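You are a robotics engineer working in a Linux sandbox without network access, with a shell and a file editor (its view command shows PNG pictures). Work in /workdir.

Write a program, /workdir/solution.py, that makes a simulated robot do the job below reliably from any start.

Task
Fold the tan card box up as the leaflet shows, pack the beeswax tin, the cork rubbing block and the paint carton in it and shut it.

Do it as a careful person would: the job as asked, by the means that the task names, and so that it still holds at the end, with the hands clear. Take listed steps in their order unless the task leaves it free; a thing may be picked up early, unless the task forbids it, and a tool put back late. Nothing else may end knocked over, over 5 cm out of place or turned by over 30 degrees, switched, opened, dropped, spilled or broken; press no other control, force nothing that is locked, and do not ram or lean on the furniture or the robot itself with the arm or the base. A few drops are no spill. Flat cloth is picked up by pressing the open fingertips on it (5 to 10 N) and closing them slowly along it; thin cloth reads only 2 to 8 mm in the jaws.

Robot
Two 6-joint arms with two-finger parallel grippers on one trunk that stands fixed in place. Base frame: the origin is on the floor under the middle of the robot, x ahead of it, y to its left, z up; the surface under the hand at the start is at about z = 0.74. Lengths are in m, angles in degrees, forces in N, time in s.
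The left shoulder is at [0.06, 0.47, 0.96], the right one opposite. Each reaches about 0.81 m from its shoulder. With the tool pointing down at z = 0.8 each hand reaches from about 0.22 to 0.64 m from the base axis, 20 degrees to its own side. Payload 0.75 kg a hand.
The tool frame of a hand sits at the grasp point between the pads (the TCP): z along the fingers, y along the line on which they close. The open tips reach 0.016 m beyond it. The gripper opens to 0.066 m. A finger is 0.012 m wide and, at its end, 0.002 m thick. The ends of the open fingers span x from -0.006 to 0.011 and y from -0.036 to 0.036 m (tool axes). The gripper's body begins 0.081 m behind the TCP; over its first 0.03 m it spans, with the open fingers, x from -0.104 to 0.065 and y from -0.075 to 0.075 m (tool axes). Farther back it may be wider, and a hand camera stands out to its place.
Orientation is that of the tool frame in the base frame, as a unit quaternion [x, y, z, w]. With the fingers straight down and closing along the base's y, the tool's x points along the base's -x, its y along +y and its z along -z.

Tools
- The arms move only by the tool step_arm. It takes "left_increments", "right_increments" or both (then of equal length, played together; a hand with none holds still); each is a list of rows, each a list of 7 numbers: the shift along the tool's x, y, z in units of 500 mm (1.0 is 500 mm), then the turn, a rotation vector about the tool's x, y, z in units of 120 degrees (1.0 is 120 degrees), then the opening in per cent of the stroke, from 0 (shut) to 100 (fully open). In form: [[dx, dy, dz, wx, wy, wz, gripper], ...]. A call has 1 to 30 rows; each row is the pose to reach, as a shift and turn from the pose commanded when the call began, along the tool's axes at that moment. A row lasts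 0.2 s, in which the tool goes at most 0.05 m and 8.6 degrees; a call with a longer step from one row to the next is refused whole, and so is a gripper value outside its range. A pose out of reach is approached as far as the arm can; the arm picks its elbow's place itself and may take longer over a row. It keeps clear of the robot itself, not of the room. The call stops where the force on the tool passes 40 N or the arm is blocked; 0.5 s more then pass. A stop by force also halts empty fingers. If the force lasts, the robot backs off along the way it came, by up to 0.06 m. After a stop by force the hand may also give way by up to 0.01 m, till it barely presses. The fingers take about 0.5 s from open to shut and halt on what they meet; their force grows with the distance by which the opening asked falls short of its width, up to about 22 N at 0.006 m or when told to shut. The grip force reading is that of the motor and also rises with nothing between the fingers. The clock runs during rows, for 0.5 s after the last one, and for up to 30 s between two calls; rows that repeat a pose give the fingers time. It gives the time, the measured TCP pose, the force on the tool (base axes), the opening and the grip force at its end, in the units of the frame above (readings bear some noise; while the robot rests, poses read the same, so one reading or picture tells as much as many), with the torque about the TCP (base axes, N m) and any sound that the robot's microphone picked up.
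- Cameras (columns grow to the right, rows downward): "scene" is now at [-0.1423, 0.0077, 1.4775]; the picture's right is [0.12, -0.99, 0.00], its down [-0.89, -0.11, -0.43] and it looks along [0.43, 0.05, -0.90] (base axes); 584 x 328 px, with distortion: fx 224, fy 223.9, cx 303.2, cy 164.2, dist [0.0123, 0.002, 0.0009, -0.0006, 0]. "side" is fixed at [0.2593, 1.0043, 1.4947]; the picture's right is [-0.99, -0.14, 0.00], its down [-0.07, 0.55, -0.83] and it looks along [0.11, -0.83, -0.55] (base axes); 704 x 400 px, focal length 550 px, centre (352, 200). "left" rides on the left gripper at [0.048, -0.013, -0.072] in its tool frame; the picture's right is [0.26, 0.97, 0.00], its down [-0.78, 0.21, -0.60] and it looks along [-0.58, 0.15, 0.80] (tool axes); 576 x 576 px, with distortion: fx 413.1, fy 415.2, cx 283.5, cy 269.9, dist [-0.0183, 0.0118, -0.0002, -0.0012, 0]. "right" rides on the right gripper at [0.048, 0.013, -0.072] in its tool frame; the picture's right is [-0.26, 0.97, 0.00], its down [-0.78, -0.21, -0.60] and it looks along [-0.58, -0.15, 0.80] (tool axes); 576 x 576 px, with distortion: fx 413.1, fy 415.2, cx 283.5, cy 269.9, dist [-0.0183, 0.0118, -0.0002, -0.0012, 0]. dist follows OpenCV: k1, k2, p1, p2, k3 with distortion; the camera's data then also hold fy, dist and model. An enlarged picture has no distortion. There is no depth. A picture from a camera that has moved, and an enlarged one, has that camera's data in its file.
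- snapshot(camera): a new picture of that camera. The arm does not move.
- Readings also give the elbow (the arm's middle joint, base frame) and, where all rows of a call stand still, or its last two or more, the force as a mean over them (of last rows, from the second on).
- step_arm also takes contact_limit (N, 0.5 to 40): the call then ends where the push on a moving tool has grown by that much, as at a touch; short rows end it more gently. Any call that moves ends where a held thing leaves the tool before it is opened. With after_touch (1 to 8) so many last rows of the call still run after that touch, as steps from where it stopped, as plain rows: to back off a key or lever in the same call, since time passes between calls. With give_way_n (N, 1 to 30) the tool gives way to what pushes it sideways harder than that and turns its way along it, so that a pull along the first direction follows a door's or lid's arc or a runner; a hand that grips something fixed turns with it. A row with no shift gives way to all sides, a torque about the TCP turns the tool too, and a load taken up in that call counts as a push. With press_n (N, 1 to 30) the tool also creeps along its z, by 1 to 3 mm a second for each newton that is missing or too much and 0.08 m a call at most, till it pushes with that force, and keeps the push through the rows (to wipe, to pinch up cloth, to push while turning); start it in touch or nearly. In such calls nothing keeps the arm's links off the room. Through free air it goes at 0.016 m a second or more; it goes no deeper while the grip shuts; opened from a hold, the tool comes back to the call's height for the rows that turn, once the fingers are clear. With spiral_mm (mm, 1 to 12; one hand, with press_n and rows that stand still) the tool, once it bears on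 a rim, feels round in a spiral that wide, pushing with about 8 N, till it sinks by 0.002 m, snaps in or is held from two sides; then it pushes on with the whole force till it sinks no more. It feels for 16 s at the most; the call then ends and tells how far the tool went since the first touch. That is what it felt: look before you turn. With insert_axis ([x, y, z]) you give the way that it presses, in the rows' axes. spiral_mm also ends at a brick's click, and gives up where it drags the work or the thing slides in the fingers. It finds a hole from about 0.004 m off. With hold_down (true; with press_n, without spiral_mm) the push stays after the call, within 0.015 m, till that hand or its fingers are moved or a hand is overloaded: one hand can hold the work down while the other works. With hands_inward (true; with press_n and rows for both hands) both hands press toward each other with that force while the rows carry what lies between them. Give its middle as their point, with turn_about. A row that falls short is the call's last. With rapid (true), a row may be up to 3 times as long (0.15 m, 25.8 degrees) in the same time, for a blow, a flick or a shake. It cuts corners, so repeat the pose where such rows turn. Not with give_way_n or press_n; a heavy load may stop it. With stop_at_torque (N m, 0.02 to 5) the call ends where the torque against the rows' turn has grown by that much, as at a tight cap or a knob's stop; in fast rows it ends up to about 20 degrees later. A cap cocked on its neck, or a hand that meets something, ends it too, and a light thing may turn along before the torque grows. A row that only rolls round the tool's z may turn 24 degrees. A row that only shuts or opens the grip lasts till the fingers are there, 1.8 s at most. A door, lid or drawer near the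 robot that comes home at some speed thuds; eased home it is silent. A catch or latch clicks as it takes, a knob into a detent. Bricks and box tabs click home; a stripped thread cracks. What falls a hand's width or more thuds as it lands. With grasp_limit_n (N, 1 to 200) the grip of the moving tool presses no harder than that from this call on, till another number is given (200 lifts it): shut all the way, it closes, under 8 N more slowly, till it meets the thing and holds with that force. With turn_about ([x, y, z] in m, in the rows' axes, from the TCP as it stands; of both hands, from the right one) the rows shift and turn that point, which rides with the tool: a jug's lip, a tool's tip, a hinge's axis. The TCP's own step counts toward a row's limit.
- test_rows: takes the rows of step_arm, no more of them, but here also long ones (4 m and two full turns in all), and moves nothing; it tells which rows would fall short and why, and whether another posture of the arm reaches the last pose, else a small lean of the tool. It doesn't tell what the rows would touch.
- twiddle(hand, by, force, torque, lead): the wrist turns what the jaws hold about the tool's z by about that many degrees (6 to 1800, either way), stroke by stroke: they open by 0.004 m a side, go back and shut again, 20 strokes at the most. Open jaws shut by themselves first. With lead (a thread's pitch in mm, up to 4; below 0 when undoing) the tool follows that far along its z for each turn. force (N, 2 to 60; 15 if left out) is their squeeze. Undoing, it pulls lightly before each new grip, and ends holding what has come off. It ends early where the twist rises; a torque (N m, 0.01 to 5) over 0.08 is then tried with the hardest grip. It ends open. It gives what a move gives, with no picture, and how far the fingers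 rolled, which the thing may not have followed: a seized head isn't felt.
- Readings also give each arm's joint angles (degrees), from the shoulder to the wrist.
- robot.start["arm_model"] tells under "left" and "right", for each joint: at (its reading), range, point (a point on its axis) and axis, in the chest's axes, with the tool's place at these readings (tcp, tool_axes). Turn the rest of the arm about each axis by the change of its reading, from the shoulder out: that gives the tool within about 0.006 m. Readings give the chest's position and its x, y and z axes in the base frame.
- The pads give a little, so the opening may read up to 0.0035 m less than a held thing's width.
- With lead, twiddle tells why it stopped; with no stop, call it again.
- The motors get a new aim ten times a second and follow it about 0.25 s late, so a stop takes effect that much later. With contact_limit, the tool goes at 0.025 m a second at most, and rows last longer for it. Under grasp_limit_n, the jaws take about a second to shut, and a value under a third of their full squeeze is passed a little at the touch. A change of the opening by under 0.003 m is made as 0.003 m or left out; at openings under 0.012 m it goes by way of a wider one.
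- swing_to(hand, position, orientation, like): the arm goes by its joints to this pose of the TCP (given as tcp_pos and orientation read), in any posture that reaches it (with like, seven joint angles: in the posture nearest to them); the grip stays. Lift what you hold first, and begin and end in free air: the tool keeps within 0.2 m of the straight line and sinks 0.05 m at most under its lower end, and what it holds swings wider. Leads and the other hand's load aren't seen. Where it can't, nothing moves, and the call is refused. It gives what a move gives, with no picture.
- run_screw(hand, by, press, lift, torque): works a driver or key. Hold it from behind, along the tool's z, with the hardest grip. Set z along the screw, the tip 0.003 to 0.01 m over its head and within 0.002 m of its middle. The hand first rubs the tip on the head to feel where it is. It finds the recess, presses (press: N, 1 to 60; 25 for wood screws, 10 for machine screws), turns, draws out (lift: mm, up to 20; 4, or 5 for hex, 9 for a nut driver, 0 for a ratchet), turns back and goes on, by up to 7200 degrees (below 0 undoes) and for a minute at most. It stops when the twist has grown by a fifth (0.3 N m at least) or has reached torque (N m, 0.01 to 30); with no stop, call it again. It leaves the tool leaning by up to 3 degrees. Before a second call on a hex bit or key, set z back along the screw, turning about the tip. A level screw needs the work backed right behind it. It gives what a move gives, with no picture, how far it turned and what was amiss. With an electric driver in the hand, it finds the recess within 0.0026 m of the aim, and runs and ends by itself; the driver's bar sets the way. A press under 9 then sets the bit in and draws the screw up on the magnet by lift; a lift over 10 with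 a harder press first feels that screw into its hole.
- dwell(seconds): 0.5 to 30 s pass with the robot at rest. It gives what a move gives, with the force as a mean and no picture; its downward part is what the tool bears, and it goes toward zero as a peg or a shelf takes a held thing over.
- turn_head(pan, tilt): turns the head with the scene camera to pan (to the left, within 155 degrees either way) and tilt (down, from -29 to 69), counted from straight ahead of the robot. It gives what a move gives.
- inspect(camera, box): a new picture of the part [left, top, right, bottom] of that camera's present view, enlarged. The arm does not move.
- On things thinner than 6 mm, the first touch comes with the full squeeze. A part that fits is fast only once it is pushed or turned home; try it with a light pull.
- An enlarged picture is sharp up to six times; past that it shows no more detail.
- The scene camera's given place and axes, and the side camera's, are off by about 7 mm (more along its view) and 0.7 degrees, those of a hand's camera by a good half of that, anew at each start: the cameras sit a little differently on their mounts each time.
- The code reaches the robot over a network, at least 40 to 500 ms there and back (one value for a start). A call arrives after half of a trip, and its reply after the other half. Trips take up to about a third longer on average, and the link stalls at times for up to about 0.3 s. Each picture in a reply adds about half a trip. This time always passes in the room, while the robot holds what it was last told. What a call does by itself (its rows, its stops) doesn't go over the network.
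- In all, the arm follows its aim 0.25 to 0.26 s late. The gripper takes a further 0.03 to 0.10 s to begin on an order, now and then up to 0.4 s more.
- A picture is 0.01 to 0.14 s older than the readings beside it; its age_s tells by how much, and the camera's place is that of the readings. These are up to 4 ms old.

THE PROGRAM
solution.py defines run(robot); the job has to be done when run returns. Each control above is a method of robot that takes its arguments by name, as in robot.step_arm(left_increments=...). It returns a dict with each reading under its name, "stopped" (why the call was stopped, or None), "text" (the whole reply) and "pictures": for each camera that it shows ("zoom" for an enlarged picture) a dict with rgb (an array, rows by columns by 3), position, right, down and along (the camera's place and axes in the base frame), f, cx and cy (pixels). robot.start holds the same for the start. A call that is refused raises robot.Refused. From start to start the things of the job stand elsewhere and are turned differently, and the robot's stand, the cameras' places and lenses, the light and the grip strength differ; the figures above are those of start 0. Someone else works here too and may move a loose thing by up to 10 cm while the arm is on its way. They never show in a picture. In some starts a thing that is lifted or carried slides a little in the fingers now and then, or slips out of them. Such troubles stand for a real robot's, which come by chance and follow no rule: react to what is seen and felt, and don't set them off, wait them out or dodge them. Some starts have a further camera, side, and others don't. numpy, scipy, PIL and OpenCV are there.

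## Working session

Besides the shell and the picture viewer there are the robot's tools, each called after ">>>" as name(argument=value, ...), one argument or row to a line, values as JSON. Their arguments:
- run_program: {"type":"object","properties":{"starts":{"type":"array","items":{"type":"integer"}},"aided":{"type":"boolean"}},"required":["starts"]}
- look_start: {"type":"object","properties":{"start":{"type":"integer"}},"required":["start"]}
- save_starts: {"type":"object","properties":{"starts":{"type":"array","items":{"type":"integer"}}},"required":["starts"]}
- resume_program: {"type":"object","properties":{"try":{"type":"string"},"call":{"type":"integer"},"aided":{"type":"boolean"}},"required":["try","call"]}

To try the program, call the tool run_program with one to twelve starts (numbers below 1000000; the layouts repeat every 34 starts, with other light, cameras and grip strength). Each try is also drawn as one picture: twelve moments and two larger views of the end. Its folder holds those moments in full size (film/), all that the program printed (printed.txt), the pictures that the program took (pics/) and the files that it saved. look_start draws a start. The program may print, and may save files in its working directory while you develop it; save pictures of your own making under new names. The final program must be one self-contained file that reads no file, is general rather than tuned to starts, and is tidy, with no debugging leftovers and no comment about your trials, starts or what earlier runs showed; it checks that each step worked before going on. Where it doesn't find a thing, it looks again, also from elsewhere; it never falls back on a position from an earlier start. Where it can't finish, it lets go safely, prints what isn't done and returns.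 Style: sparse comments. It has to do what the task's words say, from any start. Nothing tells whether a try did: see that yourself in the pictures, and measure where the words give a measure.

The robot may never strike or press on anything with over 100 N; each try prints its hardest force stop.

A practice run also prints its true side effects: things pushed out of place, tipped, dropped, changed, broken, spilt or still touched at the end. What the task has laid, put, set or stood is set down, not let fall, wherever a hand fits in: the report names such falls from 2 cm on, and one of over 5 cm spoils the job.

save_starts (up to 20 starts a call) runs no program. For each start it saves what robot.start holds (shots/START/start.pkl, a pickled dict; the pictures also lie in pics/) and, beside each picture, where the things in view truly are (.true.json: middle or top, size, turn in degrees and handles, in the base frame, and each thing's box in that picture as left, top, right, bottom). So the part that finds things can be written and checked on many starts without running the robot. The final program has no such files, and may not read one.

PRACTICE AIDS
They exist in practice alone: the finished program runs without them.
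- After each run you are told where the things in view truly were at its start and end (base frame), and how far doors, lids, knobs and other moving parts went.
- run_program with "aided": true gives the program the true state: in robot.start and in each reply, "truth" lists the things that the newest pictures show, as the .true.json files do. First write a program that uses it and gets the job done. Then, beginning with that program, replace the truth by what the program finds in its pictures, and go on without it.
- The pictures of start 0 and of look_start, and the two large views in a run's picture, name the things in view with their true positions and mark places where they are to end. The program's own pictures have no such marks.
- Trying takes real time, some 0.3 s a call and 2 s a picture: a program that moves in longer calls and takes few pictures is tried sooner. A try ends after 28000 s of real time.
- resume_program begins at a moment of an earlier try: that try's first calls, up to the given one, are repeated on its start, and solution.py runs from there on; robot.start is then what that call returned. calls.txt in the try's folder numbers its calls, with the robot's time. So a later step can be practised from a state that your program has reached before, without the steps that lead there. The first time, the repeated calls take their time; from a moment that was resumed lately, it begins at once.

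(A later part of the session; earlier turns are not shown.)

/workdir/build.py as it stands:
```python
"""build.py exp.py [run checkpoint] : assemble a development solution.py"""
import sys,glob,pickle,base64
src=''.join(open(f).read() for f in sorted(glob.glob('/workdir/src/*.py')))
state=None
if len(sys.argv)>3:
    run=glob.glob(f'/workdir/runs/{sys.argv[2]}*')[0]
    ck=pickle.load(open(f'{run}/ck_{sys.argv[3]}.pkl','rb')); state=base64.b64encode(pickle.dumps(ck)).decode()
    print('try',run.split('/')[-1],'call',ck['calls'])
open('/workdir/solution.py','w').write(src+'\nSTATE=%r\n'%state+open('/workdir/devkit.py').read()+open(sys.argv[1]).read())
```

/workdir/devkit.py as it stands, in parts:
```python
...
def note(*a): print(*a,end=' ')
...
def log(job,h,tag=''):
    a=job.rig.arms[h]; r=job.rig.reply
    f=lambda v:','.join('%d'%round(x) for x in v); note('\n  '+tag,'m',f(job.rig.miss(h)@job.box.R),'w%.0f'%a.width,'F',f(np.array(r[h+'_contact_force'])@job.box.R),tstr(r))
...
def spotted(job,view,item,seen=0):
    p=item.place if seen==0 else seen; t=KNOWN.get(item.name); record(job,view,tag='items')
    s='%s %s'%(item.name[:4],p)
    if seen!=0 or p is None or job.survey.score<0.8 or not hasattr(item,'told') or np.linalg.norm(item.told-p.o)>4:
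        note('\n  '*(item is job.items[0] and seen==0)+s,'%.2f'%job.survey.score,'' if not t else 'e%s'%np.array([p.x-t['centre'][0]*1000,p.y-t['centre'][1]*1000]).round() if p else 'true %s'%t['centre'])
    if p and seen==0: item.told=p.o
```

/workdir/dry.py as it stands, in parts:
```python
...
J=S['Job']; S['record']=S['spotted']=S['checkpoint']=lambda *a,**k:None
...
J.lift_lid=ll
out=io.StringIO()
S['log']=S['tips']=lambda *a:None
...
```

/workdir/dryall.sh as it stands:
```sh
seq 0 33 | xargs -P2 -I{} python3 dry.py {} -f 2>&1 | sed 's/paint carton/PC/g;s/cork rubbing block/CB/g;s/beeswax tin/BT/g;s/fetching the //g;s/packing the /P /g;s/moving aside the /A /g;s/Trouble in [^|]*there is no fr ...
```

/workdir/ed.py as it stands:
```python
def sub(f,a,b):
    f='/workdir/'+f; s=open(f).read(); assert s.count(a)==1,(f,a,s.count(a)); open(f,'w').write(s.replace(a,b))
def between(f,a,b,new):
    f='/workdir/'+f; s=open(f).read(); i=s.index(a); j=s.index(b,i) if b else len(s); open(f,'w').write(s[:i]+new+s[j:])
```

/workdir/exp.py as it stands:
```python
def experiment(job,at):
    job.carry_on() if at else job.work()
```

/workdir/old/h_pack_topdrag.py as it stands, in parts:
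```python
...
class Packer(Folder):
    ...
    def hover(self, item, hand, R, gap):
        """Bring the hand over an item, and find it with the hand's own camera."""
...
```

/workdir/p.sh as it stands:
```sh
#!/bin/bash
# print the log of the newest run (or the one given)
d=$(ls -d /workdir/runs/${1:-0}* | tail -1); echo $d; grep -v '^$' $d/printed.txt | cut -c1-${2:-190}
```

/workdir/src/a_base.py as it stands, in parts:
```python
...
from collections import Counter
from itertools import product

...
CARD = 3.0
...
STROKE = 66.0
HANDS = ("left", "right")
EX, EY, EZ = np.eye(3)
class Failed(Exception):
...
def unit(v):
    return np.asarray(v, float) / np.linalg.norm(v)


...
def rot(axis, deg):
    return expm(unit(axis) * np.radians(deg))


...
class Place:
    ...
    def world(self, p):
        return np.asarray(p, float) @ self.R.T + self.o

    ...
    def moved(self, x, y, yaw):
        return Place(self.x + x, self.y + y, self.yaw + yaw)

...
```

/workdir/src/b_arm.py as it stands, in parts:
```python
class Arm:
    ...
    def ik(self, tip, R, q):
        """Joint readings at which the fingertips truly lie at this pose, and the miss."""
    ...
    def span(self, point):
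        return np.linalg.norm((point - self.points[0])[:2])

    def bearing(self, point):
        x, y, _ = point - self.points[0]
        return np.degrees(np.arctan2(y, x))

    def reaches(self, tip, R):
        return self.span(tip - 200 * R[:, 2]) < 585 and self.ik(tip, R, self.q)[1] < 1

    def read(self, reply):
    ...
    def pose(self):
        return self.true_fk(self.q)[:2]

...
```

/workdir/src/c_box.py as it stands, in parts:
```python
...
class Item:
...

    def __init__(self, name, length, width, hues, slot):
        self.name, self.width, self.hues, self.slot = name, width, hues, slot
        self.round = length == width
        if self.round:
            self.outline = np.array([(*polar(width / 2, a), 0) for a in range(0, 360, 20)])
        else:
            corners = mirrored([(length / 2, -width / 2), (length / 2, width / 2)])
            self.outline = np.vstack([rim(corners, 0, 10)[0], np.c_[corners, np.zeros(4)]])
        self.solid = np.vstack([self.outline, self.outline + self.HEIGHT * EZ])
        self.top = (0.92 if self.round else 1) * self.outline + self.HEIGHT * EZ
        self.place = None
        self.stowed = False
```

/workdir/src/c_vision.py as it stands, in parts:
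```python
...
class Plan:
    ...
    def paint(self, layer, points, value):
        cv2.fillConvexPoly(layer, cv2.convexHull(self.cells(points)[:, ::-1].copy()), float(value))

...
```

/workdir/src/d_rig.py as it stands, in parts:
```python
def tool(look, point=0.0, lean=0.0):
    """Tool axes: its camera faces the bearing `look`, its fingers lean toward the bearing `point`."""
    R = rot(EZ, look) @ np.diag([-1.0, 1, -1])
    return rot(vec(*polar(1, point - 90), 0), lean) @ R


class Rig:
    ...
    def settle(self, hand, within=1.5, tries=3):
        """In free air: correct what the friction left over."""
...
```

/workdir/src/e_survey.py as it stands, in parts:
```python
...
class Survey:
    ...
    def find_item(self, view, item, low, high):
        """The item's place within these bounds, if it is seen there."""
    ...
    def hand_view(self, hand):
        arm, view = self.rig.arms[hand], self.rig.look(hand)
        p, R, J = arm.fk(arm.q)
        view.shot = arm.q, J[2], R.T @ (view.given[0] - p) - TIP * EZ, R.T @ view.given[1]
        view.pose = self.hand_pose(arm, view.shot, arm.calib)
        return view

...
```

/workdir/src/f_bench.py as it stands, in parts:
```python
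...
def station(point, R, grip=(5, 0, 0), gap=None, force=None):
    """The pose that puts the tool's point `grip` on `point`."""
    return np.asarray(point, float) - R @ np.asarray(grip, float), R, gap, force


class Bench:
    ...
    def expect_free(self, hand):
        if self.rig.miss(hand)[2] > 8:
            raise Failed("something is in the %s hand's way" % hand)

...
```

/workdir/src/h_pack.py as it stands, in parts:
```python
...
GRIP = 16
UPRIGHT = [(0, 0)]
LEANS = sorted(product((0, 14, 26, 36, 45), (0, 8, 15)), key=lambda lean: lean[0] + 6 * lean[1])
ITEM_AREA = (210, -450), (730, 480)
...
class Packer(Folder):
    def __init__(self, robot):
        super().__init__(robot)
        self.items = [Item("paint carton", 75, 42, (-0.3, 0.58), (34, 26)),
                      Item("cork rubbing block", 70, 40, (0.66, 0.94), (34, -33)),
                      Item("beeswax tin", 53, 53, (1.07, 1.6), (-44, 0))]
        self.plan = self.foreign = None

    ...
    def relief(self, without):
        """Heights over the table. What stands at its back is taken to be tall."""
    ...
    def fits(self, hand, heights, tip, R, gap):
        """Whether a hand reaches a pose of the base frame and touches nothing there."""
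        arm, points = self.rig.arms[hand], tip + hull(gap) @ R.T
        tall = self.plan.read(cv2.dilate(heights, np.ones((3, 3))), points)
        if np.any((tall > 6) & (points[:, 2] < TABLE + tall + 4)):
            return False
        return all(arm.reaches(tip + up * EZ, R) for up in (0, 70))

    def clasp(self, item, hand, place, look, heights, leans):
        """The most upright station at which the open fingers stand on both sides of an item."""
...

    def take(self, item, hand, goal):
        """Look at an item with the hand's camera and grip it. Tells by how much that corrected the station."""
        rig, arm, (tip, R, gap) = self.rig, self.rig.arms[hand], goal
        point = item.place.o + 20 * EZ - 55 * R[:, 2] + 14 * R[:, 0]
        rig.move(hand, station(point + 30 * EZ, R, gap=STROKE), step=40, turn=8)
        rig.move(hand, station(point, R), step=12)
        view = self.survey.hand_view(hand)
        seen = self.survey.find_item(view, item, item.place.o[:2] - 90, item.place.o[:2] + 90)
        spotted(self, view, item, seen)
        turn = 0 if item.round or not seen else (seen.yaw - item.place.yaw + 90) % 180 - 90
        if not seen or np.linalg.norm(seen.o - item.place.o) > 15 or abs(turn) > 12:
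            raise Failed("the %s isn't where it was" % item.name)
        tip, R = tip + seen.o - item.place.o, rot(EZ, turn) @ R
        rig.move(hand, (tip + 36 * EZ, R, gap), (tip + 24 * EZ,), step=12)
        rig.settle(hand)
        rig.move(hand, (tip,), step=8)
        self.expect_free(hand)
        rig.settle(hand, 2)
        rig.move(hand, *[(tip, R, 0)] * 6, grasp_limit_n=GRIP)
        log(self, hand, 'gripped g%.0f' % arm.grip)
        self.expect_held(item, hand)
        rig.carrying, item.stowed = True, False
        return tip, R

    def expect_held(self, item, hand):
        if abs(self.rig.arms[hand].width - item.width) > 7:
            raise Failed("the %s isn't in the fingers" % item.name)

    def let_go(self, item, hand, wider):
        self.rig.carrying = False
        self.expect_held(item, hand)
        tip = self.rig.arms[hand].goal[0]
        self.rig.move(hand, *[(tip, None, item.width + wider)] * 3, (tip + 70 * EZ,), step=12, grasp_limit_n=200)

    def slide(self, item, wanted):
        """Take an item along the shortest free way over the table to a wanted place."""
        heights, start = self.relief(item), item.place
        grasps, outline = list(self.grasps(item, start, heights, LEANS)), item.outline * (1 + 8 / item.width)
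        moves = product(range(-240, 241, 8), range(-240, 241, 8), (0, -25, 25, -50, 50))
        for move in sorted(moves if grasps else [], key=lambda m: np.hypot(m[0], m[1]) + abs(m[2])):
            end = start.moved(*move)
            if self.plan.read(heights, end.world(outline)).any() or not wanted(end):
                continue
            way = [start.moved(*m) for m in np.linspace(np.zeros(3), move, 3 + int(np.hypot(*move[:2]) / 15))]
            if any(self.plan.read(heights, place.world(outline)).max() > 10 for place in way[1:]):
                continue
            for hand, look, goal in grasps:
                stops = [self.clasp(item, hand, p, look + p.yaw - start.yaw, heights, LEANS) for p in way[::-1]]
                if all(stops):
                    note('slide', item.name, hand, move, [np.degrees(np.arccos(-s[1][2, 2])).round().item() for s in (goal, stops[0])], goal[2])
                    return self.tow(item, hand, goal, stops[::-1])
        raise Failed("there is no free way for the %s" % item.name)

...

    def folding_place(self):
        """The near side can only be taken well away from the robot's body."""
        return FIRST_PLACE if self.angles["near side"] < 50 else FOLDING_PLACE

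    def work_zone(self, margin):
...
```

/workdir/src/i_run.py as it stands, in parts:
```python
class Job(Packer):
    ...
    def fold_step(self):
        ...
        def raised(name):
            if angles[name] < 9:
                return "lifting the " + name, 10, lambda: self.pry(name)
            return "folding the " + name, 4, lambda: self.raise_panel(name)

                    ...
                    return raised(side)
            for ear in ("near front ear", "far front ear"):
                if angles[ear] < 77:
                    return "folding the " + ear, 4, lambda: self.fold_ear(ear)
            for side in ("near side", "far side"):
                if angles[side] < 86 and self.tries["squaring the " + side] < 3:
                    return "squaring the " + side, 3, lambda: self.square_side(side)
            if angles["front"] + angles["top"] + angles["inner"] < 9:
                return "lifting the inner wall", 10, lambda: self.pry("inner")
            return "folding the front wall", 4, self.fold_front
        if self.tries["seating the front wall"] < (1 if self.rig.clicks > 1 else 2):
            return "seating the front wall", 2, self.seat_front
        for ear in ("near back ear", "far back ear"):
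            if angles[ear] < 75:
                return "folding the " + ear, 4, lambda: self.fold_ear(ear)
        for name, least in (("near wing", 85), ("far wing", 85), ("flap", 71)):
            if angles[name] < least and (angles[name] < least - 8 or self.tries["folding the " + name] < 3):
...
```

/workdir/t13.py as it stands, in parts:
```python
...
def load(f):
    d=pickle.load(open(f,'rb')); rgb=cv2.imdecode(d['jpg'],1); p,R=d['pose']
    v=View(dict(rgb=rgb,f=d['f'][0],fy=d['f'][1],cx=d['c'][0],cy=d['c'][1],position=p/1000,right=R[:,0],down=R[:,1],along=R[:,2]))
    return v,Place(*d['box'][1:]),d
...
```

```bash
cd /workdir && python3 build.py exp.py && time bash dryall.sh | sort -n
```

```text
0 A PC l (8,24,0) [0,0] 64 | A CB r (16,0,0) [26,26] 62 | A BT l (96,0,0) [0,26] 66 | P PC l [34. 26.] | BT l (-72,40,0) [26,0] 66 | P BT l [-44. 0.] | CB r (-96,-56,0) [26,0] 62 | P CB r [ 34. -33.] | E
1 A CB l (40,0,0) [36,46] 62 | P PC l [34. 26.] | BT r (-48,-32,0) [26,0] 66 | P BT r [-44. 0.] | CB l (-104,96,0) [46,0] 54 | P CB l [ 34. -33.] | E
2 A PC l (48,24,0) [0,0] 64 | P PC l [34. 26.] | BT r (-64,-32,0) [14,0] 66 | P BT r [-44. 0.] | CB l (-88,88,0) [45,0] 62 | P CB l [ 34. -33.] | E
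3 A PC r (24,-24,0) [46,47] 56 | A BT r (32,0,0) [0,0] 66 | P BT r [-44. 0.] | CB r (-80,-48,0) [37,0] 54 | P CB r [ 34. -33.] | PC r (-112,-136,0) [47,0] 56 | P PC r [34. 26.] | E
4 A PC l (40,56,0) [26,36] 64 | A CB l (56,0,0) [36,39] 62 | PC l (-24,48,0) [36,0] 64 | P PC l [34. 26.] | BT r (-48,-48,0) [26,0] 66 | P BT r [-44. 0.] | CB l (-96,104,0) [39,0] 54 | P CB l [ 34. -33.] | E
5 A CB l (32,0,0) [26,36] 62 | A BT r (24,0,0) [14,26] 66 | BT r (-48,-48,0) [26,0] 66 | P BT r [-44. 0.] | PC l (-64,24,0) [15,0] 56 | P PC l [34. 26.] | CB l (-96,48,0) [36,0] 62 | P CB l [ 34. -33.] | E
6 A PC l (16,24,0) [0,0] 64 | A CB l (48,32,0) [8,20] 54 | A BT r (16,0,0) [14,26] 66 | P PC l [34. 26.] | BT r (-56,-32,0) [26,0] 66 | P BT r [-44. 0.] | CB l (-64,32,0) [20,0] 54 | P CB l [ 34. -33.] | E
7 P BT r [-44. 0.] | CB NOWAY CB | PC NOWAY PC | CB NOWAY CB | PC NOWAY PC | CB NOWAY CB | PC NOWAY PC | CB NOWAY CB | PC NOWAY PC | CB NOWAY CB | PC NOWAY PC | CB NOWAY CB | PC NOWAY PC | LED CB doesn't succeed ['experiment:1647'
8 A PC l (24,24,0) [0,0] 64 | A CB l (40,8,0) [8,15] 54 | A BT r (40,0,0) [26,36] 66 | P PC l [34. 26.] | CB l (-72,40,0) [15,0] 54 | P CB l [ 34. -33.] | BT r (-96,-96,0) [36,0] 66 | P BT r [-44. 0.] | E
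9 P PC l [34. 26.] | BT r (-48,-24,0) [14,0] 66 | P BT r [-44. 0.] | CB l (-48,48,0) [26,0] 62 | P CB l [ 34. -33.] | E
10 A CB l (40,64,0) [0,0] 62 | P CB l [ 34. -33.] | BT l (-40,16,0) [14,0] 66 | P BT l [-44. 0.] | PC r (-104,-120,0) [47,0] 56 | P PC r [34. 26.] | E
11 A PC l (48,40,0) [0,0] 64 | P BT r [-44. 0.] | P PC l [34. 26.] | CB l (-64,56,0) [27,0] 54 | P CB l [ 34. -33.] | E
12 A PC l (40,0,0) [36,20] 64 | A CB l (16,0,0) [45,46] 62 | BT r (-56,-48,0) [14,0] 66 | P BT r [-44. 0.] | PC l (-72,64,0) [20,0] 56 | P PC l [34. 26.] | CB l (-112,104,0) [46,0] 54 | P CB l [ 34. -33.] | E
13 A PC l (16,0,0) [0,0] 64 | A CB l (40,0,0) [36,45] 62 | P PC l [34. 26.] | BT l (-40,16,0) [26,14] 66 | P BT l [-44. 0.] | CB l (-96,104,0) [45,0] 62 | P CB l [ 34. -33.] | E
14 A PC l (40,48,0) [0,0] 64 | A CB l (48,0,0) [14,36] 62 | P PC l [34. 26.] | CB l (-80,56,0) [36,0] 62 | P CB l [ 34. -33.] | BT r (-96,-64,0) [36,0] 66 | P BT r [-44. 0.] | E
15 A PC l (32,-72,0) [26,47] 64 | A CB l (0,16,0) [0,0] 62 | A BT r (8,-8,0) [26,26] 66 | P CB l [ 34. -33.] | BT r (-64,-32,0) [26,0] 66 | P BT r [-44. 0.] | PC l (-96,120,0) [47,0] 56 | P PC l [34. 26.] | E
16 A PC l (24,0,0) [26,36] 64 | A CB r (32,16,0) [14,16] 62 | P BT r [-44. 0.] | CB r (-48,-48,0) [16,0] 54 | P CB r [ 34. -33.] | PC l (-72,64,0) [36,0] 64 | P PC l [34. 26.] | E
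17 A CB l (64,8,0) [36,46] 62 | A BT l (24,0,0) [36,39] 66 | P PC l [34. 26.] | BT l (-72,64,0) [39,0] 66 | P BT l [-44. 0.] | CB l (-112,128,0) [45,0] 62 | P CB l [ 34. -33.] | E
18 A PC l (48,0,0) [14,36] 64 | A CB r (16,-24,0) [0,0] 62 | A BT r (32,0,0) [14,26] 66 | P CB r [ 34. -33.] | BT r (-64,-64,0) [26,0] 66 | P BT r [-44. 0.] | PC l (-80,56,0) [36,0] 64 | P PC l [34. 26.] | E
19 A PC l (56,-32,0) [14,36] 64 | P BT r [-44. 0.] | CB r (-80,-48,0) [20,0] 54 | P CB r [ 34. -33.] | PC l (-88,88,0) [36,0] 64 | P PC l [34. 26.] | E
20 A PC l (16,48,0) [0,0] 64 | A CB r (40,0,0) [0,26] 62 | P PC l [34. 26.] | CB r (-40,-16,0) [26,0] 62 | P CB r [ 34. -33.] | BT l (-104,96,0) [36,0] 66 | P BT l [-44. 0.] | E
21 A PC l (24,32,0) [26,14] 64 | A CB r (88,0,0) [0,14] 62 | P BT l [-44. 0.] | PC l (-40,16,0) [14,0] 64 | P PC l [34. 26.] | CB r (-48,-16,0) [14,0] 62 | P CB r [ 34. -33.] | E
22 A CB r (72,-32,0) [26,36] 62 | A BT r (8,16,0) [14,14] 66 | BT r (-40,-40,0) [14,0] 66 | P BT r [-44. 0.] | PC l (-56,48,0) [26,0] 64 | P PC l [34. 26.] | CB r (-88,-88,0) [36,0] 62 | P CB r [ 34. -33.] | E
23 A PC l (16,0,0) [14,14] 64 | A CB l (40,16,0) [45,47] 62 | A BT r (48,0,0) [0,14] 66 | BT r (-40,-16,0) [14,0] 66 | P BT r [-44. 0.] | PC l (-40,40,0) [14,0] 64 | P PC l [34. 26.] | CB l (-120,120,0) [47,0] 54 | P CB l [ 34. -3
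24 A PC NOWAY PC | A PC NOWAY PC | A PC NOWAY PC | A PC NOWAY PC | A PC NOWAY PC | P BT r [-44. 0.] | PC NOWAY PC | CB r (-96,-48,0) [36,0] 62 | P CB r [ 34. -33.] | PC NOWAY PC | PC NOWAY PC | PC NOWAY PC | PC NOWAY PC | PC NOWAY
25 A PC l (104,56,0) [0,8] 64 | A BT l (16,0,0) [36,36] 66 | PC l (-40,16,0) [16,0] 56 | P PC l [34. 26.] | CB r (-72,-48,0) [37,0] 54 | P CB r [ 34. -33.] | BT l (-96,88,0) [36,0] 66 | P BT l [-44. 0.] | E
26 A PC l (24,32,0) [14,14] 64 | A CB l (72,0,0) [26,45] 62 | BT r (-40,-32,0) [14,0] 66 | P BT r [-44. 0.] | PC l (-48,24,0) [14,0] 64 | P PC l [34. 26.] | CB l (-96,88,0) [45,0] 62 | P CB l [ 34. -33.] | E
27 A PC l (64,72,0) [0,0] 64 | A CB l (56,24,0) [14,14] 62 | A BT r (16,0,0) [14,14] 66 | P PC l [34. 26.] | BT r (-48,-16,0) [26,0] 66 | P BT r [-44. 0.] | CB l (-56,32,0) [14,0] 62 | P CB l [ 34. -33.] | E
28 A PC l (32,0,0) [26,36] 64 | A CB r (48,-80,50) [26,30] 62 | A BT r (72,0,0) [14,45] 66 | BT r (-48,-24,0) [45,26] 66 | P BT r [-44. 0.] | CB r (-64,-40,0) [46,0] 54 | P CB r [ 34. -33.] | PC l (-80,72,0) [36,0] 64 | P PC l [34
29 A PC l (136,64,0) [0,14] 64 | P BT r [-44. 0.] | PC l (-32,24,0) [14,0] 64 | P PC l [34. 26.] | CB r (-56,-24,0) [14,0] 62 | P CB r [ 34. -33.] | E
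30 A PC l (24,32,0) [0,0] 64 | A CB l (64,104,0) [26,14] 62 | A BT r (48,0,0) [26,45] 66 | P PC l [34. 26.] | CB l (-24,16,0) [14,0] 62 | P CB l [ 34. -33.] | BT r (-96,-96,0) [45,0] 66 | P BT r [-44. 0.] | E
31 A BT r (16,0,0) [14,14] 66 | P PC l [34. 26.] | CB l (-40,16,0) [14,0] 62 | P CB l [ 34. -33.] | BT r (-56,-24,0) [14,0] 66 | P BT r [-44. 0.] | E
32 A BT r (24,24,0) [0,14] 66 | BT r (-40,-40,0) [14,0] 66 | P BT r [-44. 0.] | PC l (-48,32,0) [14,0] 64 | P PC l [34. 26.] | CB l (-112,64,0) [46,0] 54 | P CB l [ 34. -33.] | E
33 A PC l (32,8,0) [0,8] 64 | PC l (-32,32,0) [8,0] 56 | P PC l [34. 26.] | BT r (-88,-48,0) [26,0] 66 | P BT r [-44. 0.] | CB l (-120,64,0) [45,0] 62 | P CB l [ 34. -33.] | E
real	1m46.104s
user	3m26.626s
sys	0m2.986s
```

```bash
cd /workdir && cat > t22.py <<'E'
import json,glob,numpy as np
for N in range(34):
    T={}
    for f in glob.glob(f'/workdir/shots/{N}/**/*.true.json',recursive=True):
        d=json.load(open(f)); d=d if isinstance(d,list) else d.get('things') or d.get('truth') or list(d.values())[0]
        T.update({t['name']:t for t in d})
    t=T['cork rubbing block']; p=np.array(t['centre'][:2])*1000; s=''
    for y in(470,-470):
        d=p-(60,y); b=np.degrees(np.arctan2(d[1],d[0])); s+=' | %4.0f d%3.0f'%(np.hypot(*d),abs((t['yaw']-b+90)%180-90))
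    b=T['tan card box']
    print(N,p.round(),round(t['yaw']),s,'box',np.round(np.array(b['centre'][:2])*1000),round(b['yaw']%360-180))
E
python3 t22.py
```

```text
0 [568. -62.] -152  |  736 d 74 |  652 d 11 box [313. -31.] 2
1 [545.  17.] 175  |  664 d 38 |  687 d 50 box [332.  65.] 9
2 [596.  57.] 106  |  677 d 36 |  752 d 61 box [374. -95.] 7
3 [588. -96.] 95  |  774 d 38 |  647 d 60 box [350. -19.] -14
4 [519.   7.] 99  |  652 d 36 |  662 d 53 box [326.  27.] 5
5 [564.  86.] -3  |  634 d 34 |  750 d 51 box [342. -11.] -6
6 [553. 127.] 54  |  601 d 89 |  774 d  4 box [344. -67.] 26
7 [ 614. -112.] 108  |  804 d 26 |  660 d 75 box [382.  -2.] 1
8 [562. 132.] 54  |  605 d 88 |  784 d  4 box [347. -32.] -10
9 [576. 127.] 93  |  620 d 53 |  789 d 44 box [294.  60.] 13
10 [493. 173.] -143  |  525 d 71 |  775 d 19 box [315.  -8.] 14
11 [613. 153.] -149  |  637 d 61 |  833 d 17 box [389. -73.] -32
12 [568.   1.] 168  |  691 d 31 |  693 d 55 box [353. -76.] 12
13 [536.   8.] -74  |  663 d 30 |  675 d 61 box [312.  97.] 8
14 [551. 103.] 9  |  613 d 46 |  755 d 40 box [358. -71.] 9
15 [475. 252.] 169  |  469 d 17 |  833 d 71 box [373.  22.] 10
16 [ 530. -120.] -95  |  754 d 44 |  586 d 48 box [336. -95.] 1
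17 [527. -24.] 134  |  680 d  1 |  646 d 90 box [343.  82.] -14
18 [ 534. -255.] -75  |  866 d 18 |  520 d 81 box [349.  51.] 2
19 [577. -80.] -28  |  755 d 19 |  648 d 65 box [ 331. -159.] 19
20 [ 550. -195.] 53  |  826 d 73 |  562 d 24 box [348. -57.] -14
21 [ 503. -181.] 16  |  787 d 72 |  529 d 17 box [292.  75.] -18
22 [509.  -7.] -134  |  655 d 87 |  645 d  0 box [283. -14.] 16
23 [548. -41.] 154  |  707 d 20 |  650 d 67 box [345.  70.] 1
24 [601. -93.] 67  |  781 d 67 |  659 d 32 box [375.  25.] -7
25 [ 605. -132.] -32  |  812 d 16 |  641 d 64 box [ 342. -149.] -19
26 [505.  21.] -80  |  632 d 35 |  663 d 52 box [313.  27.] 12
27 [538. 134.] 6  |  584 d 41 |  770 d 46 box [338. -63.] -6
28 [513. -14.] -173  |  663 d 54 |  643 d 38 box [288. -52.] -12
29 [ 564. -119.] -104  |  775 d 55 |  614 d 41 box [ 339. -152.] 23
30 [514.  98.] -7  |  587 d 32 |  727 d 58 box [323. -46.] 27
31 [577. 173.] -77  |  596 d 47 |  825 d 52 box [351. 149.] 13
32 [589.  40.] 92  |  682 d 49 |  735 d 48 box [325. -54.] -24
33 [646. 108.] -64  |  689 d 32 |  823 d 71 box [365. -23.] 11
```

```bash
cd /workdir && cp src/h_pack.py old/h_pack_grasp.py && cat > e1.py <<'E'
from ed import *
f='src/h_pack.py'
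sub(f,"(0, 8, 15)), key","(0, 8, 13, 17)), key")
between(f,"    def take(self, item, hand, goal):","    def expect_held",'''    def hover(self, item, hand, R):
        """Bring the hand over an item, and find the item with the hand's own camera."""
        point = item.place.o + 20 * EZ - 55 * R[:, 2] + 14 * R[:, 0]
        self.rig.move(hand, station(point + 30 * EZ, R, gap=STROKE), step=40, turn=8)
        self.rig.move(hand, station(point, R), step=12)
        view = self.survey.hand_view(hand)
        seen = self.survey.find_item(view, item, item.place.o[:2] - 90, item.place.o[:2] + 90)
        spotted(self, view, item, seen)
        turn = 0 if item.round or not seen else (seen.yaw - item.place.yaw + 90) % 180 - 90
        if not seen or np.linalg.norm(seen.o - item.place.o) > 15 or abs(turn) > 12:
            raise Failed("the %s isn't where it was" % item.name)
        return seen.o - item.place.o, turn

    def take(self, item, hand, goal):
        """Grip an item. Gives the hand's pose, as its camera has corrected it."""
        rig, (tip, R, gap) = self.rig, goal
        shift, turn = self.hover(item, hand, R)
        tip, R = tip + shift, rot(EZ, turn) @ R
        rig.move(hand, (tip + 36 * EZ, R, gap), (tip + 24 * EZ,), step=12)
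        rig.settle(hand)
        rig.move(hand, (tip,), step=8)
        self.expect_free(hand)
        rig.settle(hand, 2)
        rig.move(hand, *[(tip, R, 0)] * 6, grasp_limit_n=GRIP)
        log(self, hand, 'gripped g%.0f' % rig.arms[hand].grip)
        self.expect_held(item, hand)
        rig.carrying, item.stowed = True, False
        return tip, R

''')
between(f,"    def slide(self, item, wanted):","    def folding_place",'''    def free_ways(self, item, wanted, heights):
        """Straight ways over the table that bring an item to a wanted place, the shortest first."""
        start, outline = item.place, item.outline * (1 + 8 / item.width)
        step = CARD * (item.rough or self.plan.read(heights, start.world(outline)).any()) + 1
        moves = product(range(-240, 241, 8), range(-240, 241, 8), (0, -25, 25, -50, 50) if item.rough else (0,))
        for move in sorted(moves, key=lambda m: np.hypot(m[0], m[1]) + abs(m[2])):
            end = start.moved(*move)
            if self.plan.read(heights, end.world(outline)).any() or not wanted(end):
                continue
            way = [start.moved(*m) for m in np.linspace(np.zeros(3), move, 3 + int(np.hypot(*move[:2]) / 15))]
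            if all(self.plan.read(heights, place.world(outline)).max() < step for place in way[1:]):
                self.last_move = move
                yield way

    def slide(self, item, wanted):
        """Smooth things are drawn along under the fingertips. A rough one would stick, and is gripped."""
        heights = self.relief(item)
        grasps = list(self.grasps(item, item.place, heights, LEANS)) if item.rough else []
        for way in self.free_ways(item, wanted, heights):
            for hand, look, goal in grasps:
                stops = [self.clasp(item, hand, p, look + p.yaw - item.place.yaw, heights, LEANS) for p in way]
                if all(stops):
                    note('slide', item.name, hand, self.last_move, [np.degrees(np.arccos(-s[1][2, 2])).round().item() for s in (goal, stops[-1])], goal[2])
                    return self.skim(item, hand, goal, stops)
            ends = np.array([way[0].o, way[-1].o]) + item.HEIGHT * EZ
            for hand, wrist in [] if item.rough else product(self.by_span(ends.mean(0)), (560, 505)):
                if all(self.fits(hand, heights, *self.stretched(hand, wrist, p), 14) for p in np.linspace(*ends, 4)):
                    note('slide', item.name, hand, self.last_move, wrist)
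                    return self.tow(item, hand, wrist, ends[1] - ends[0])
        raise Failed("there is no free way for the %s" % item.name)

    def by_span(self, point):
        return sorted(HANDS, key=lambda hand: self.rig.arms[hand].span(point))

    def stretched(self, hand, wrist, point):
        """Fingertips on a point, leaning so that the wrist stays about that far from the shoulder."""
        arm = self.rig.arms[hand]
        lean = np.degrees(np.arcsin(np.clip((arm.span(point) - wrist) / 200, 0.15, 0.76)))
        return station(point, tool(arm.bearing(point), arm.bearing(point), lean), (8, 0, 0))[:2]

    def tow(self, item, hand, wrist, shift):
        """The fingertips press behind the middle of its top, so that it doesn't tip."""
        rig, way = self.rig, unit(shift)
        top = item.place.o + item.HEIGHT * EZ - 5 * way
        top += self.hover(item, hand, self.stretched(hand, wrist, top)[1])[0]
        tip, R = self.stretched(hand, wrist, top)
        rig.move(hand, (tip + 25 * EZ, R, 14), (tip + 8 * EZ,), step=12)
        rig.settle(hand, 2)
        rig.move(hand, *[(tip - 2 * EZ, R, None, -7 * EZ)] * 2, step=3)
        log(self, hand, 'pressed')
        points = np.linspace(top, top + shift + 3 * way, 2 + int(shift @ way / 10)) - 2 * EZ
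        rig.move(hand, *[(*self.stretched(hand, wrist, p), None, 5 * way - 7 * EZ) for p in points])
        log(self, hand, 'dragged')
        tip = rig.arms[hand].pose()[0]
        rig.move(hand, (tip,), (tip + 8 * EZ,), (tip + 70 * EZ,), step=14)

    def skim(self, item, hand, goal, stops):
        """The item skims the table and turns between the pads as the hand changes its lean."""
        self.take(item, hand, goal)
        self.rig.move(hand, *[(tip + 4 * EZ, R) for tip, R, _ in stops], (stops[-1][0],), (None,), step=12, turn=4,
                      grasp_limit_n=7)
        log(self, hand, 'skimmed')
        self.let_go(item, hand, 14)

''')
sub(f,'''(0.66, 0.94), (34, -33)),''','''(0.66, 0.94), (34, -33), rough=True),''')
sub('src/c_box.py',"def __init__(self, name, length, width, hues, slot):\n        self.name, self.width, self.hues, self.slot = name, width, hues, slot","def __init__(self, name, length, width, hues, slot, rough=False):\n        self.name, self.width, self.hues, self.slot, self.rough = name, width, hues, slot, rough")
sub('src/b_arm.py',"< 585 and","< 588 and")
sub('src/i_run.py','''"lifting the " + name, 10,''','''"lifting the " + name, 16,''')
sub('src/i_run.py','''"lifting the inner wall", 10,''','''"lifting the inner wall", 16,''')
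E
python3 e1.py && python3 build.py exp.py && time bash dryall.sh | sort -n | grep -i 'NOWAY\|LED\|Error\|^7 \|^24 \|^3 \|^15 '
```

```text
3 A PC l (24,0,0) 560 | A BT r (32,0,0) 560 | P BT r [-44. 0.] | CB r (-80,-48,0) [27,0] 54 | P CB r [ 34. -33.] | PC l (-88,80,0) 560 | P PC l [34. 26.] | E
7 P BT r [-44. 0.] | CB NOWAY CB | PC l (-88,80,0) 560 | P PC l [34. 26.] | CB NOWAY CB | CB NOWAY CB | CB NOWAY CB | CB NOWAY CB | CB NOWAY CB | LED CB doesn't succeed ['experiment:1689','work:1562','carry_on:1573'] 
15 A PC l (48,16,0) 505 | A CB l (0,16,0) [0,0] 62 | A BT r (8,-8,0) 505 | P CB l [ 34. -33.] | BT r (-64,-32,0) 505 | P BT r [-44. 0.] | PC l (-88,64,0) 505 | P PC l [34. 26.] | E
24 A PC l (16,0,0) 560 | P BT r [-44. 0.] | CB r (-96,-48,0) [36,0] 62 | P CB r [ 34. -33.] | PC l (-96,56,0) 560 | P PC l [34. 26.] | E
28 A PC l (32,0,0) 560 | A CB r (48,-80,50) [26,29] 62 | A BT NOWAY BT | A BT NOWAY BT | A BT NOWAY BT | A BT NOWAY BT | A BT NOWAY BT | P BT r [-44. 0.] | CB r (-64,-40,0) [46,0] 54 | P CB r [ 34. -33.] | PC l (-80,72,0) 560 | P 
real	2m32.609s
user	4m57.321s
sys	0m3.099s
```

```bash
cd /workdir && cat > t23.py <<'E'
import sys,cv2,numpy as np
sys.argv=['dry.py',sys.argv[1],'-f']+sys.argv[2:]
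src=open('/workdir/dry.py').read().replace("out=io.StringIO()","""
_fw=J.slide
def sl(self,item,wanted):
    try: _fw(self,item,wanted)
    except S['Failed']:
        h=self.relief(item); im=np.dstack([np.clip(h*4,0,255),self.work_zone(6)*100,(h>0)*120]).astype(np.uint8)
        l=np.zeros(h.shape,np.float32); self.plan.paint(l,item.place.world(item.outline),1); im[l>0]=(255,255,255)
        cv2.imwrite('/workdir/m.png',cv2.resize(im[::-1,::-1],None,fx=3,fy=3,interpolation=0))
        print(item.place,list(self.grasps(item,item.place,h,S['LEANS'])),file=sys.stderr)
        for hand in S['HANDS']:
          for look in(item.place.yaw,item.place.yaw-180):
            arm=self.rig.arms[hand]; aside=np.sign(np.sin(np.radians(arm.bearing(item.place.o)-look)))
            if arm.span(item.place.o)<740:
              for al,ac in((0,17),(14,17),(26,17),(36,17)):
                R=S['rot'](S['vec'](*S['polar'](aside,look),0),ac)@S['tool'](look,look,al); tip=item.place.o+(0,0,10)
                print(hand,look,al,ac,round(arm.span(tip-200*R[:,2])),round(arm.ik(tip,R,arm.q)[1],1),round(arm.ik(tip+(0,0,70),R,arm.q)[1],1),file=sys.stderr)
        os._exit(0)
J.slide=sl
out=io.StringIO()""")
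exec(src)
E
python3 t23.py 7; cp m.png m7.png; python3 t23.py 28 2>&1 | head -1; python3 -c "
import cv2,numpy as np;cv2.imwrite('m.png',np.vstack([cv2.imread('m7.png'),cv2.imread('m.png')])[::2,::2])"
```

```text
(502,-180,-162.0) [('right', 38.0, (array([ 505.8, -177. ,  746.4]), array([[-0.8, -0.6,  0.2],(614,-112,108.0) []
right 108.0 0 17 603 29.9 0.0
right 108.0 14 17 593 0.0 0.0
right 108.0 26 17 591 0.0 0.0
right 108.0 36 17 592 23.5 0.0
right -72.0 0 17 603 30.0 0.0
right -72.0 14 17 620 165.6 104.2
right -72.0 26 17 639 96.0 85.1
right -72.0 36 17 656 127.1 112.4
```

View /workdir/m.png

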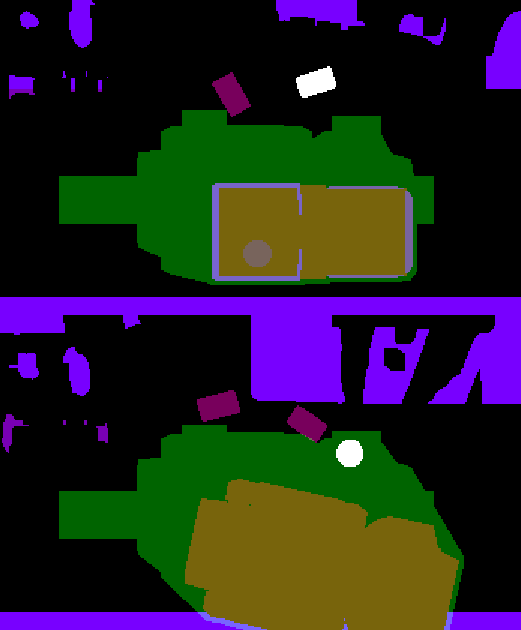

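```bash
cd /workdir && cat > e1.py <<'E'
from ed import *
f='src/h_pack.py'
between(f,"    def free_ways(","    def by_span",'''    def free_ways(self, item, wanted, heights, gripped):
        """Straight ways over the table that bring an item to a wanted place, the shortest first."""
        start, outline = item.place, item.outline * (1 + 8 / item.width)
        step = 1 + CARD * (gripped or self.plan.read(heights, start.world(outline)).any())
        moves = product(range(-240, 241, 8), range(-240, 241, 8), (0, -25, 25, -50, 50) if gripped else (0,))
        for move in sorted(moves, key=lambda m: np.hypot(m[0], m[1]) + abs(m[2])):
            end = start.moved(*move)
            if self.plan.read(heights, end.world(outline)).any() or not wanted(end):
                continue
            way = [start.moved(*m) for m in np.linspace(np.zeros(3), move, 3 + int(np.hypot(*move[:2]) / 15))]
            if all(self.plan.read(heights, place.world(outline)).max() < step for place in way[1:]):
                self.last_move = move
                yield way

    def slide(self, item, wanted):
        """Smooth things are drawn along under the fingertips. A rough one would stick, and is gripped."""
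        heights = self.relief(item)
        for way in [] if item.rough else islice(self.free_ways(item, wanted, heights, False), 150):
            ends = np.array([way[0].o, way[-1].o]) + item.HEIGHT * EZ
            for hand, wrist in product(self.by_span(ends.mean(0)), (560, 505)):
                if all(self.fits(hand, heights, *self.stretched(hand, wrist, p), 14) for p in np.linspace(*ends, 4)):
                    note('slide', item.name, hand, self.last_move, wrist)
                    return self.tow(item, hand, wrist, ends[1] - ends[0])
        grasps = list(self.grasps(item, item.place, heights, LEANS))
        for way in islice(self.free_ways(item, wanted, heights, True), 300 if grasps else 0):
            for hand, look, goal in grasps:
                stops = [self.clasp(item, hand, p, look + p.yaw - item.place.yaw, heights, LEANS) for p in way]
                if all(stops):
                    note('slide', item.name, hand, self.last_move, [np.degrees(np.arccos(-s[1][2, 2])).round().item() for s in (goal, stops[-1])], goal[2])
                    return self.skim(item, hand, goal, stops)
        raise Failed("there is no free way for the %s" % item.name)

''')
sub('src/a_base.py',"from itertools import product","from itertools import islice, product")
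sub('src/b_arm.py',"< 588 and","< limit and")
sub('src/b_arm.py',"def reaches(self, tip, R):","def reaches(self, tip, R):\n        limit = 585 if R[2, 2] < -0.96 else 593")
E
python3 e1.py && python3 build.py exp.py && for n in 7 28; do python3 dry.py $n -f; done; python3 build.py exp.py 056_start7 473
```

```text
7 packing the beeswax tin right [-44.   0.] | fetching the cork rubbing block slide cork rubbing block right (-96, -48, 0) [31.0, 0.0] 54  | packing the cork rubbing block right [ 34. -33.] | fetching the paint carton slide paint carton left (-88, 80, 0) 560  | packing the paint carton left [34. 26.] | E
28 moving aside the paint carton slide paint carton left (32, 0, 0) 560  | moving aside the cork rubbing block slide cork rubbing block right (48, -80, 50) [26.0, 29.0] 62  | moving aside the beeswax tin slide beeswax tin right (72, 0, 0) [14.0, 45.0] 66.0  | fetching the beeswax tin slide beeswax tin right (-48, -24, 0) [45.0, 26.0] 66.0  | packing the beeswax tin right [-44.   0.] | fetching the cork rubbing block slide cork rubbing block right (-64, -40, 0) [46.0, 0.0] 54  | packing the cork rubbing block right [ 34. -33.] | fetching the paint carton slide paint carton left (-80, 72, 0) 560  | packing the paint carton left [34. 26.] | E
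try 056_start7 call 473
```

>>> resume_program(
  try="056_start7",
  call=473,
  aided=true,
)

```text
start 7: the program ran to its end; ended at 1031 s after 62 calls; force stops 0; side effects: none; picture: runs/062_start7/film.png
truly, at the start (base frame, m): tan card box middle [0.382, -0.002, 0.741], turned -179.0 degrees; beeswax tin middle [0.594, -0.267, 0.75], turned 9.0 degrees; tan card box inside top [0.382, -0.004, 0.743], turned -179.0 degrees; cork rubbing block middle [0.614, -0.112, 0.75], turned 108.0 degrees; paint carton middle [0.589, 0.057, 0.75], turned -151.0 degrees; tan card box front wall middle [0.38, 0.109, 0.741], turned to -0.0 degrees (shut 90.0, open 0.0); tan card box wall top middle [0.38, 0.137, 0.741], turned to -0.0 degrees (shut 90.0, open 0.0); tan card box right front ear middle [0.264, 0.108, 0.741], turned to -0.0 degrees (shut 90.0, open 0.0); tan card box right side middle [0.266, -0.005, 0.741], turned to 0.0 degrees (shut 90.0, open 0.0); tan card box inner wall middle [0.379, 0.164, 0.741], turned to -0.0 degrees (shut 90.0, open 0.0); tan card box left front ear middle [0.496, 0.112, 0.741], turned to -0.0 degrees (shut 90.0, open 0.0); tan card box left side middle [0.499, 0.0, 0.741], turned to 0.0 degrees (shut 90.0, open 0.0); tan card box back wall middle [0.385, -0.114, 0.741], turned to -0.0 degrees (shut 90.0, open 0.0); tan card box right lid wing middle [0.281, -0.225, 0.741], turned to 0.0 degrees (shut 90.0, open 0.0); tan card box right back ear middle [0.269, -0.115, 0.741], turned to 0.0 degrees (shut 90.0, open 0.0); tan card box lid middle [0.387, -0.22, 0.741], turned to 0.0 degrees (shut 90.0, open 0.0)
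truly, at the end (base frame, m): tan card box middle [0.319, 0.011, 0.741], turned 178.0 degrees; beeswax tin middle [0.273, 0.012, 0.753], turned -52.0 degrees; tan card box inside top [0.319, 0.01, 0.743], turned 178.0 degrees; cork rubbing block middle [0.634, -0.105, 0.75], turned 112.0 degrees; paint carton middle [0.355, 0.038, 0.753], turned 178.0 degrees; tan card box lid flap middle [0.311, -0.292, 0.761], turned to 75.5 degrees (shut 90.0, open 0.0); tan card box left lid wing middle [0.399, -0.211, 0.76], turned to 93.4 degrees (shut 90.0, open 0.0); tan card box lid middle [0.313, -0.206, 0.742], turned to -0.0 degrees (shut 90.0, open 0.0); tan card box right lid wing middle [0.226, -0.207, 0.761], turned to 89.4 degrees (shut 90.0, open 0.0); tapered walnut key middle [0.582, 0.395, 0.757], turned -90.0 degrees; brass pivot pin middle [0.579, 0.479, 0.756], turned -90.0 degrees; tapered walnut key middle [0.582, 0.353, 0.757], turned -90.0 degrees; walnut treadle bar middle [0.582, 0.437, 0.756], turned -90.0 degrees; pin rest middle [0.582, 0.395, 0.747], turned -90.0 degrees; tapered walnut key middle [0.582, 0.311, 0.757], turned -90.0 degrees; tan card box wall top middle [0.321, 0.095, 0.791], turned to 82.8 degrees (shut 90.0, open 0.0)
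truly, parts that move: tan card box front wall turns from 90 (shut) to 0 (open) degrees: -0 at the start, -0 to 89.5 on the way, 89.5 at the end; tan card box wall top turns from 90 (shut) to 0 (open) degrees: -0 at the start, -0 to 82.8 on the way, 82.8 at the end; tan card box right front ear turns from 90 (shut) to 0 (open) degrees: -0 at the start, -0 to -0 on the way, -0 at the end; tan card box right side turns from 90 (shut) to 0 (open) degrees: 0 at the start, 0 to 88.8 on the way, 88.8 at the end; tan card box inner wall turns from 90 (shut) to 0 (open) degrees: -0 at the start, -0 to 96.3 on the way, 96.3 at the end; tan card box left front ear turns from 90 (shut) to 0 (open) degrees: -0 at the start, -0 to -0 on the way, -0 at the end; tan card box left side turns from 90 (shut) to 0 (open) degrees: 0 at the start, 0 to 88.8 on the way, 88.8 at the end; tan card box back wall turns from 90 (shut) to 0 (open) degrees: -0 at the start, -0 to -0 on the way, 0 at the end
,0,0 w41 F 6,-8,-2 RBE=88 
  down m 0,1,-1 w41 F -1,3,3  
  = (323,4,-1.8)  #520 
  pain (361,31,-2.0) 0.96 e[ 6. -7.] 
>> fetching the cork rubbing block Trouble in fetching the cork rubbing block: there is no free way for the cork rubbing block

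  = (323,4,-1.8)  #523 
>> fetching the cork rubbing block Trouble in fetching the cork rubbing block: there is no free way for the cork rubbing block

  = (323,4,-1.8)  #526 
>> fetching the cork rubbing block Trouble in fetching the cork rubbing block: there is no free way for the cork rubbing block

  = (323,4,-1.9)  #529 
>> fetching the cork rubbing block Trouble in fetching the cork rubbing block: there is no free way for the cork rubbing block

  = (323,4,-1.8)  #532 
>> fetching the cork rubbing block Trouble in fetching the cork rubbing block: there is no free way for the cork rubbing block

  = (323,4,-1.8)  #534 
FAILED fetching the cork rubbing block doesn't succeed ['experiment:1691', 'carry_on:1575'] 
clock 1030 real 100 cpu 8
```

```bash
cd /workdir && ./p.sh | head -30
```

```text
/workdir/runs/062_start7
#473 
  pain (593,49,28.0) 0.97 e[ 4. -8.] cork (615,-120,-72.0) 0.97 e[ 1. -8.] bees (282,5,-102.0) 0.99 e[ 9. -7.] 
>> fetching the cork rubbing block slide cork rubbing block right (-80, -64, 0) [22.0, 0.0] 54 cork (614,-125,-72.0) 0.89 e[  0. -13.] 
  gripped g0 m 3,1,9 w4 F 15,9,-4 box=319,11,-2 LS=89 LBE=87 FL=76 LW=93 Trouble in fetching the cork rubbing block: the cork rubbing block isn't in the fingers
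  = (323,4,-1.8) WT=83 RW=89 #488 cork (634,-112,-68.0) 0.97 e[ 0. -7.] 
>> fetching the paint carton slide paint carton left (-96, 80, 0) 560 pain (591,47,30.0) 0.96 e[  2. -10.] 
  pressed m -1,0,1 w14 F -4,4,9 FW=90 IW=96 
  dragged m -2,0,1 w14 F 14,-11,4 RS=89 
  = (323,4,-1.8)  #501 
  pain (495,128,30.0) 0.97 e[ 5. -8.] 
>> packing the paint carton pain (494,126,28.0) 0.91 e[  4. -10.] 
  gripped g16 m 0,1,-3 w41 F 3,-2,1  
  over m 2,0,0 w41 F 6,-8,-2 RBE=88 
  down m 0,1,-1 w41 F -1,3,3  
  = (323,4,-1.8)  #520 
  pain (361,31,-2.0) 0.96 e[ 6. -7.] 
>> fetching the cork rubbing block Trouble in fetching the cork rubbing block: there is no free way for the cork rubbing block
  = (323,4,-1.8)  #523 
>> fetching the cork rubbing block Trouble in fetching the cork rubbing block: there is no free way for the cork rubbing block
  = (323,4,-1.8)  #526 
>> fetching the cork rubbing block Trouble in fetching the cork rubbing block: there is no free way for the cork rubbing block
  = (323,4,-1.9)  #529 
>> fetching the cork rubbing block Trouble in fetching the cork rubbing block: there is no free way for the cork rubbing block
  = (323,4,-1.8)  #532 
>> fetching the cork rubbing block Trouble in fetching the cork rubbing block: there is no free way for the cork rubbing block
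  = (323,4,-1.8)  #534 
FAILED fetching the cork rubbing block doesn't succeed ['experiment:1691', 'carry_on:1575'] 
clock 1030 real 100 cpu 8 
```

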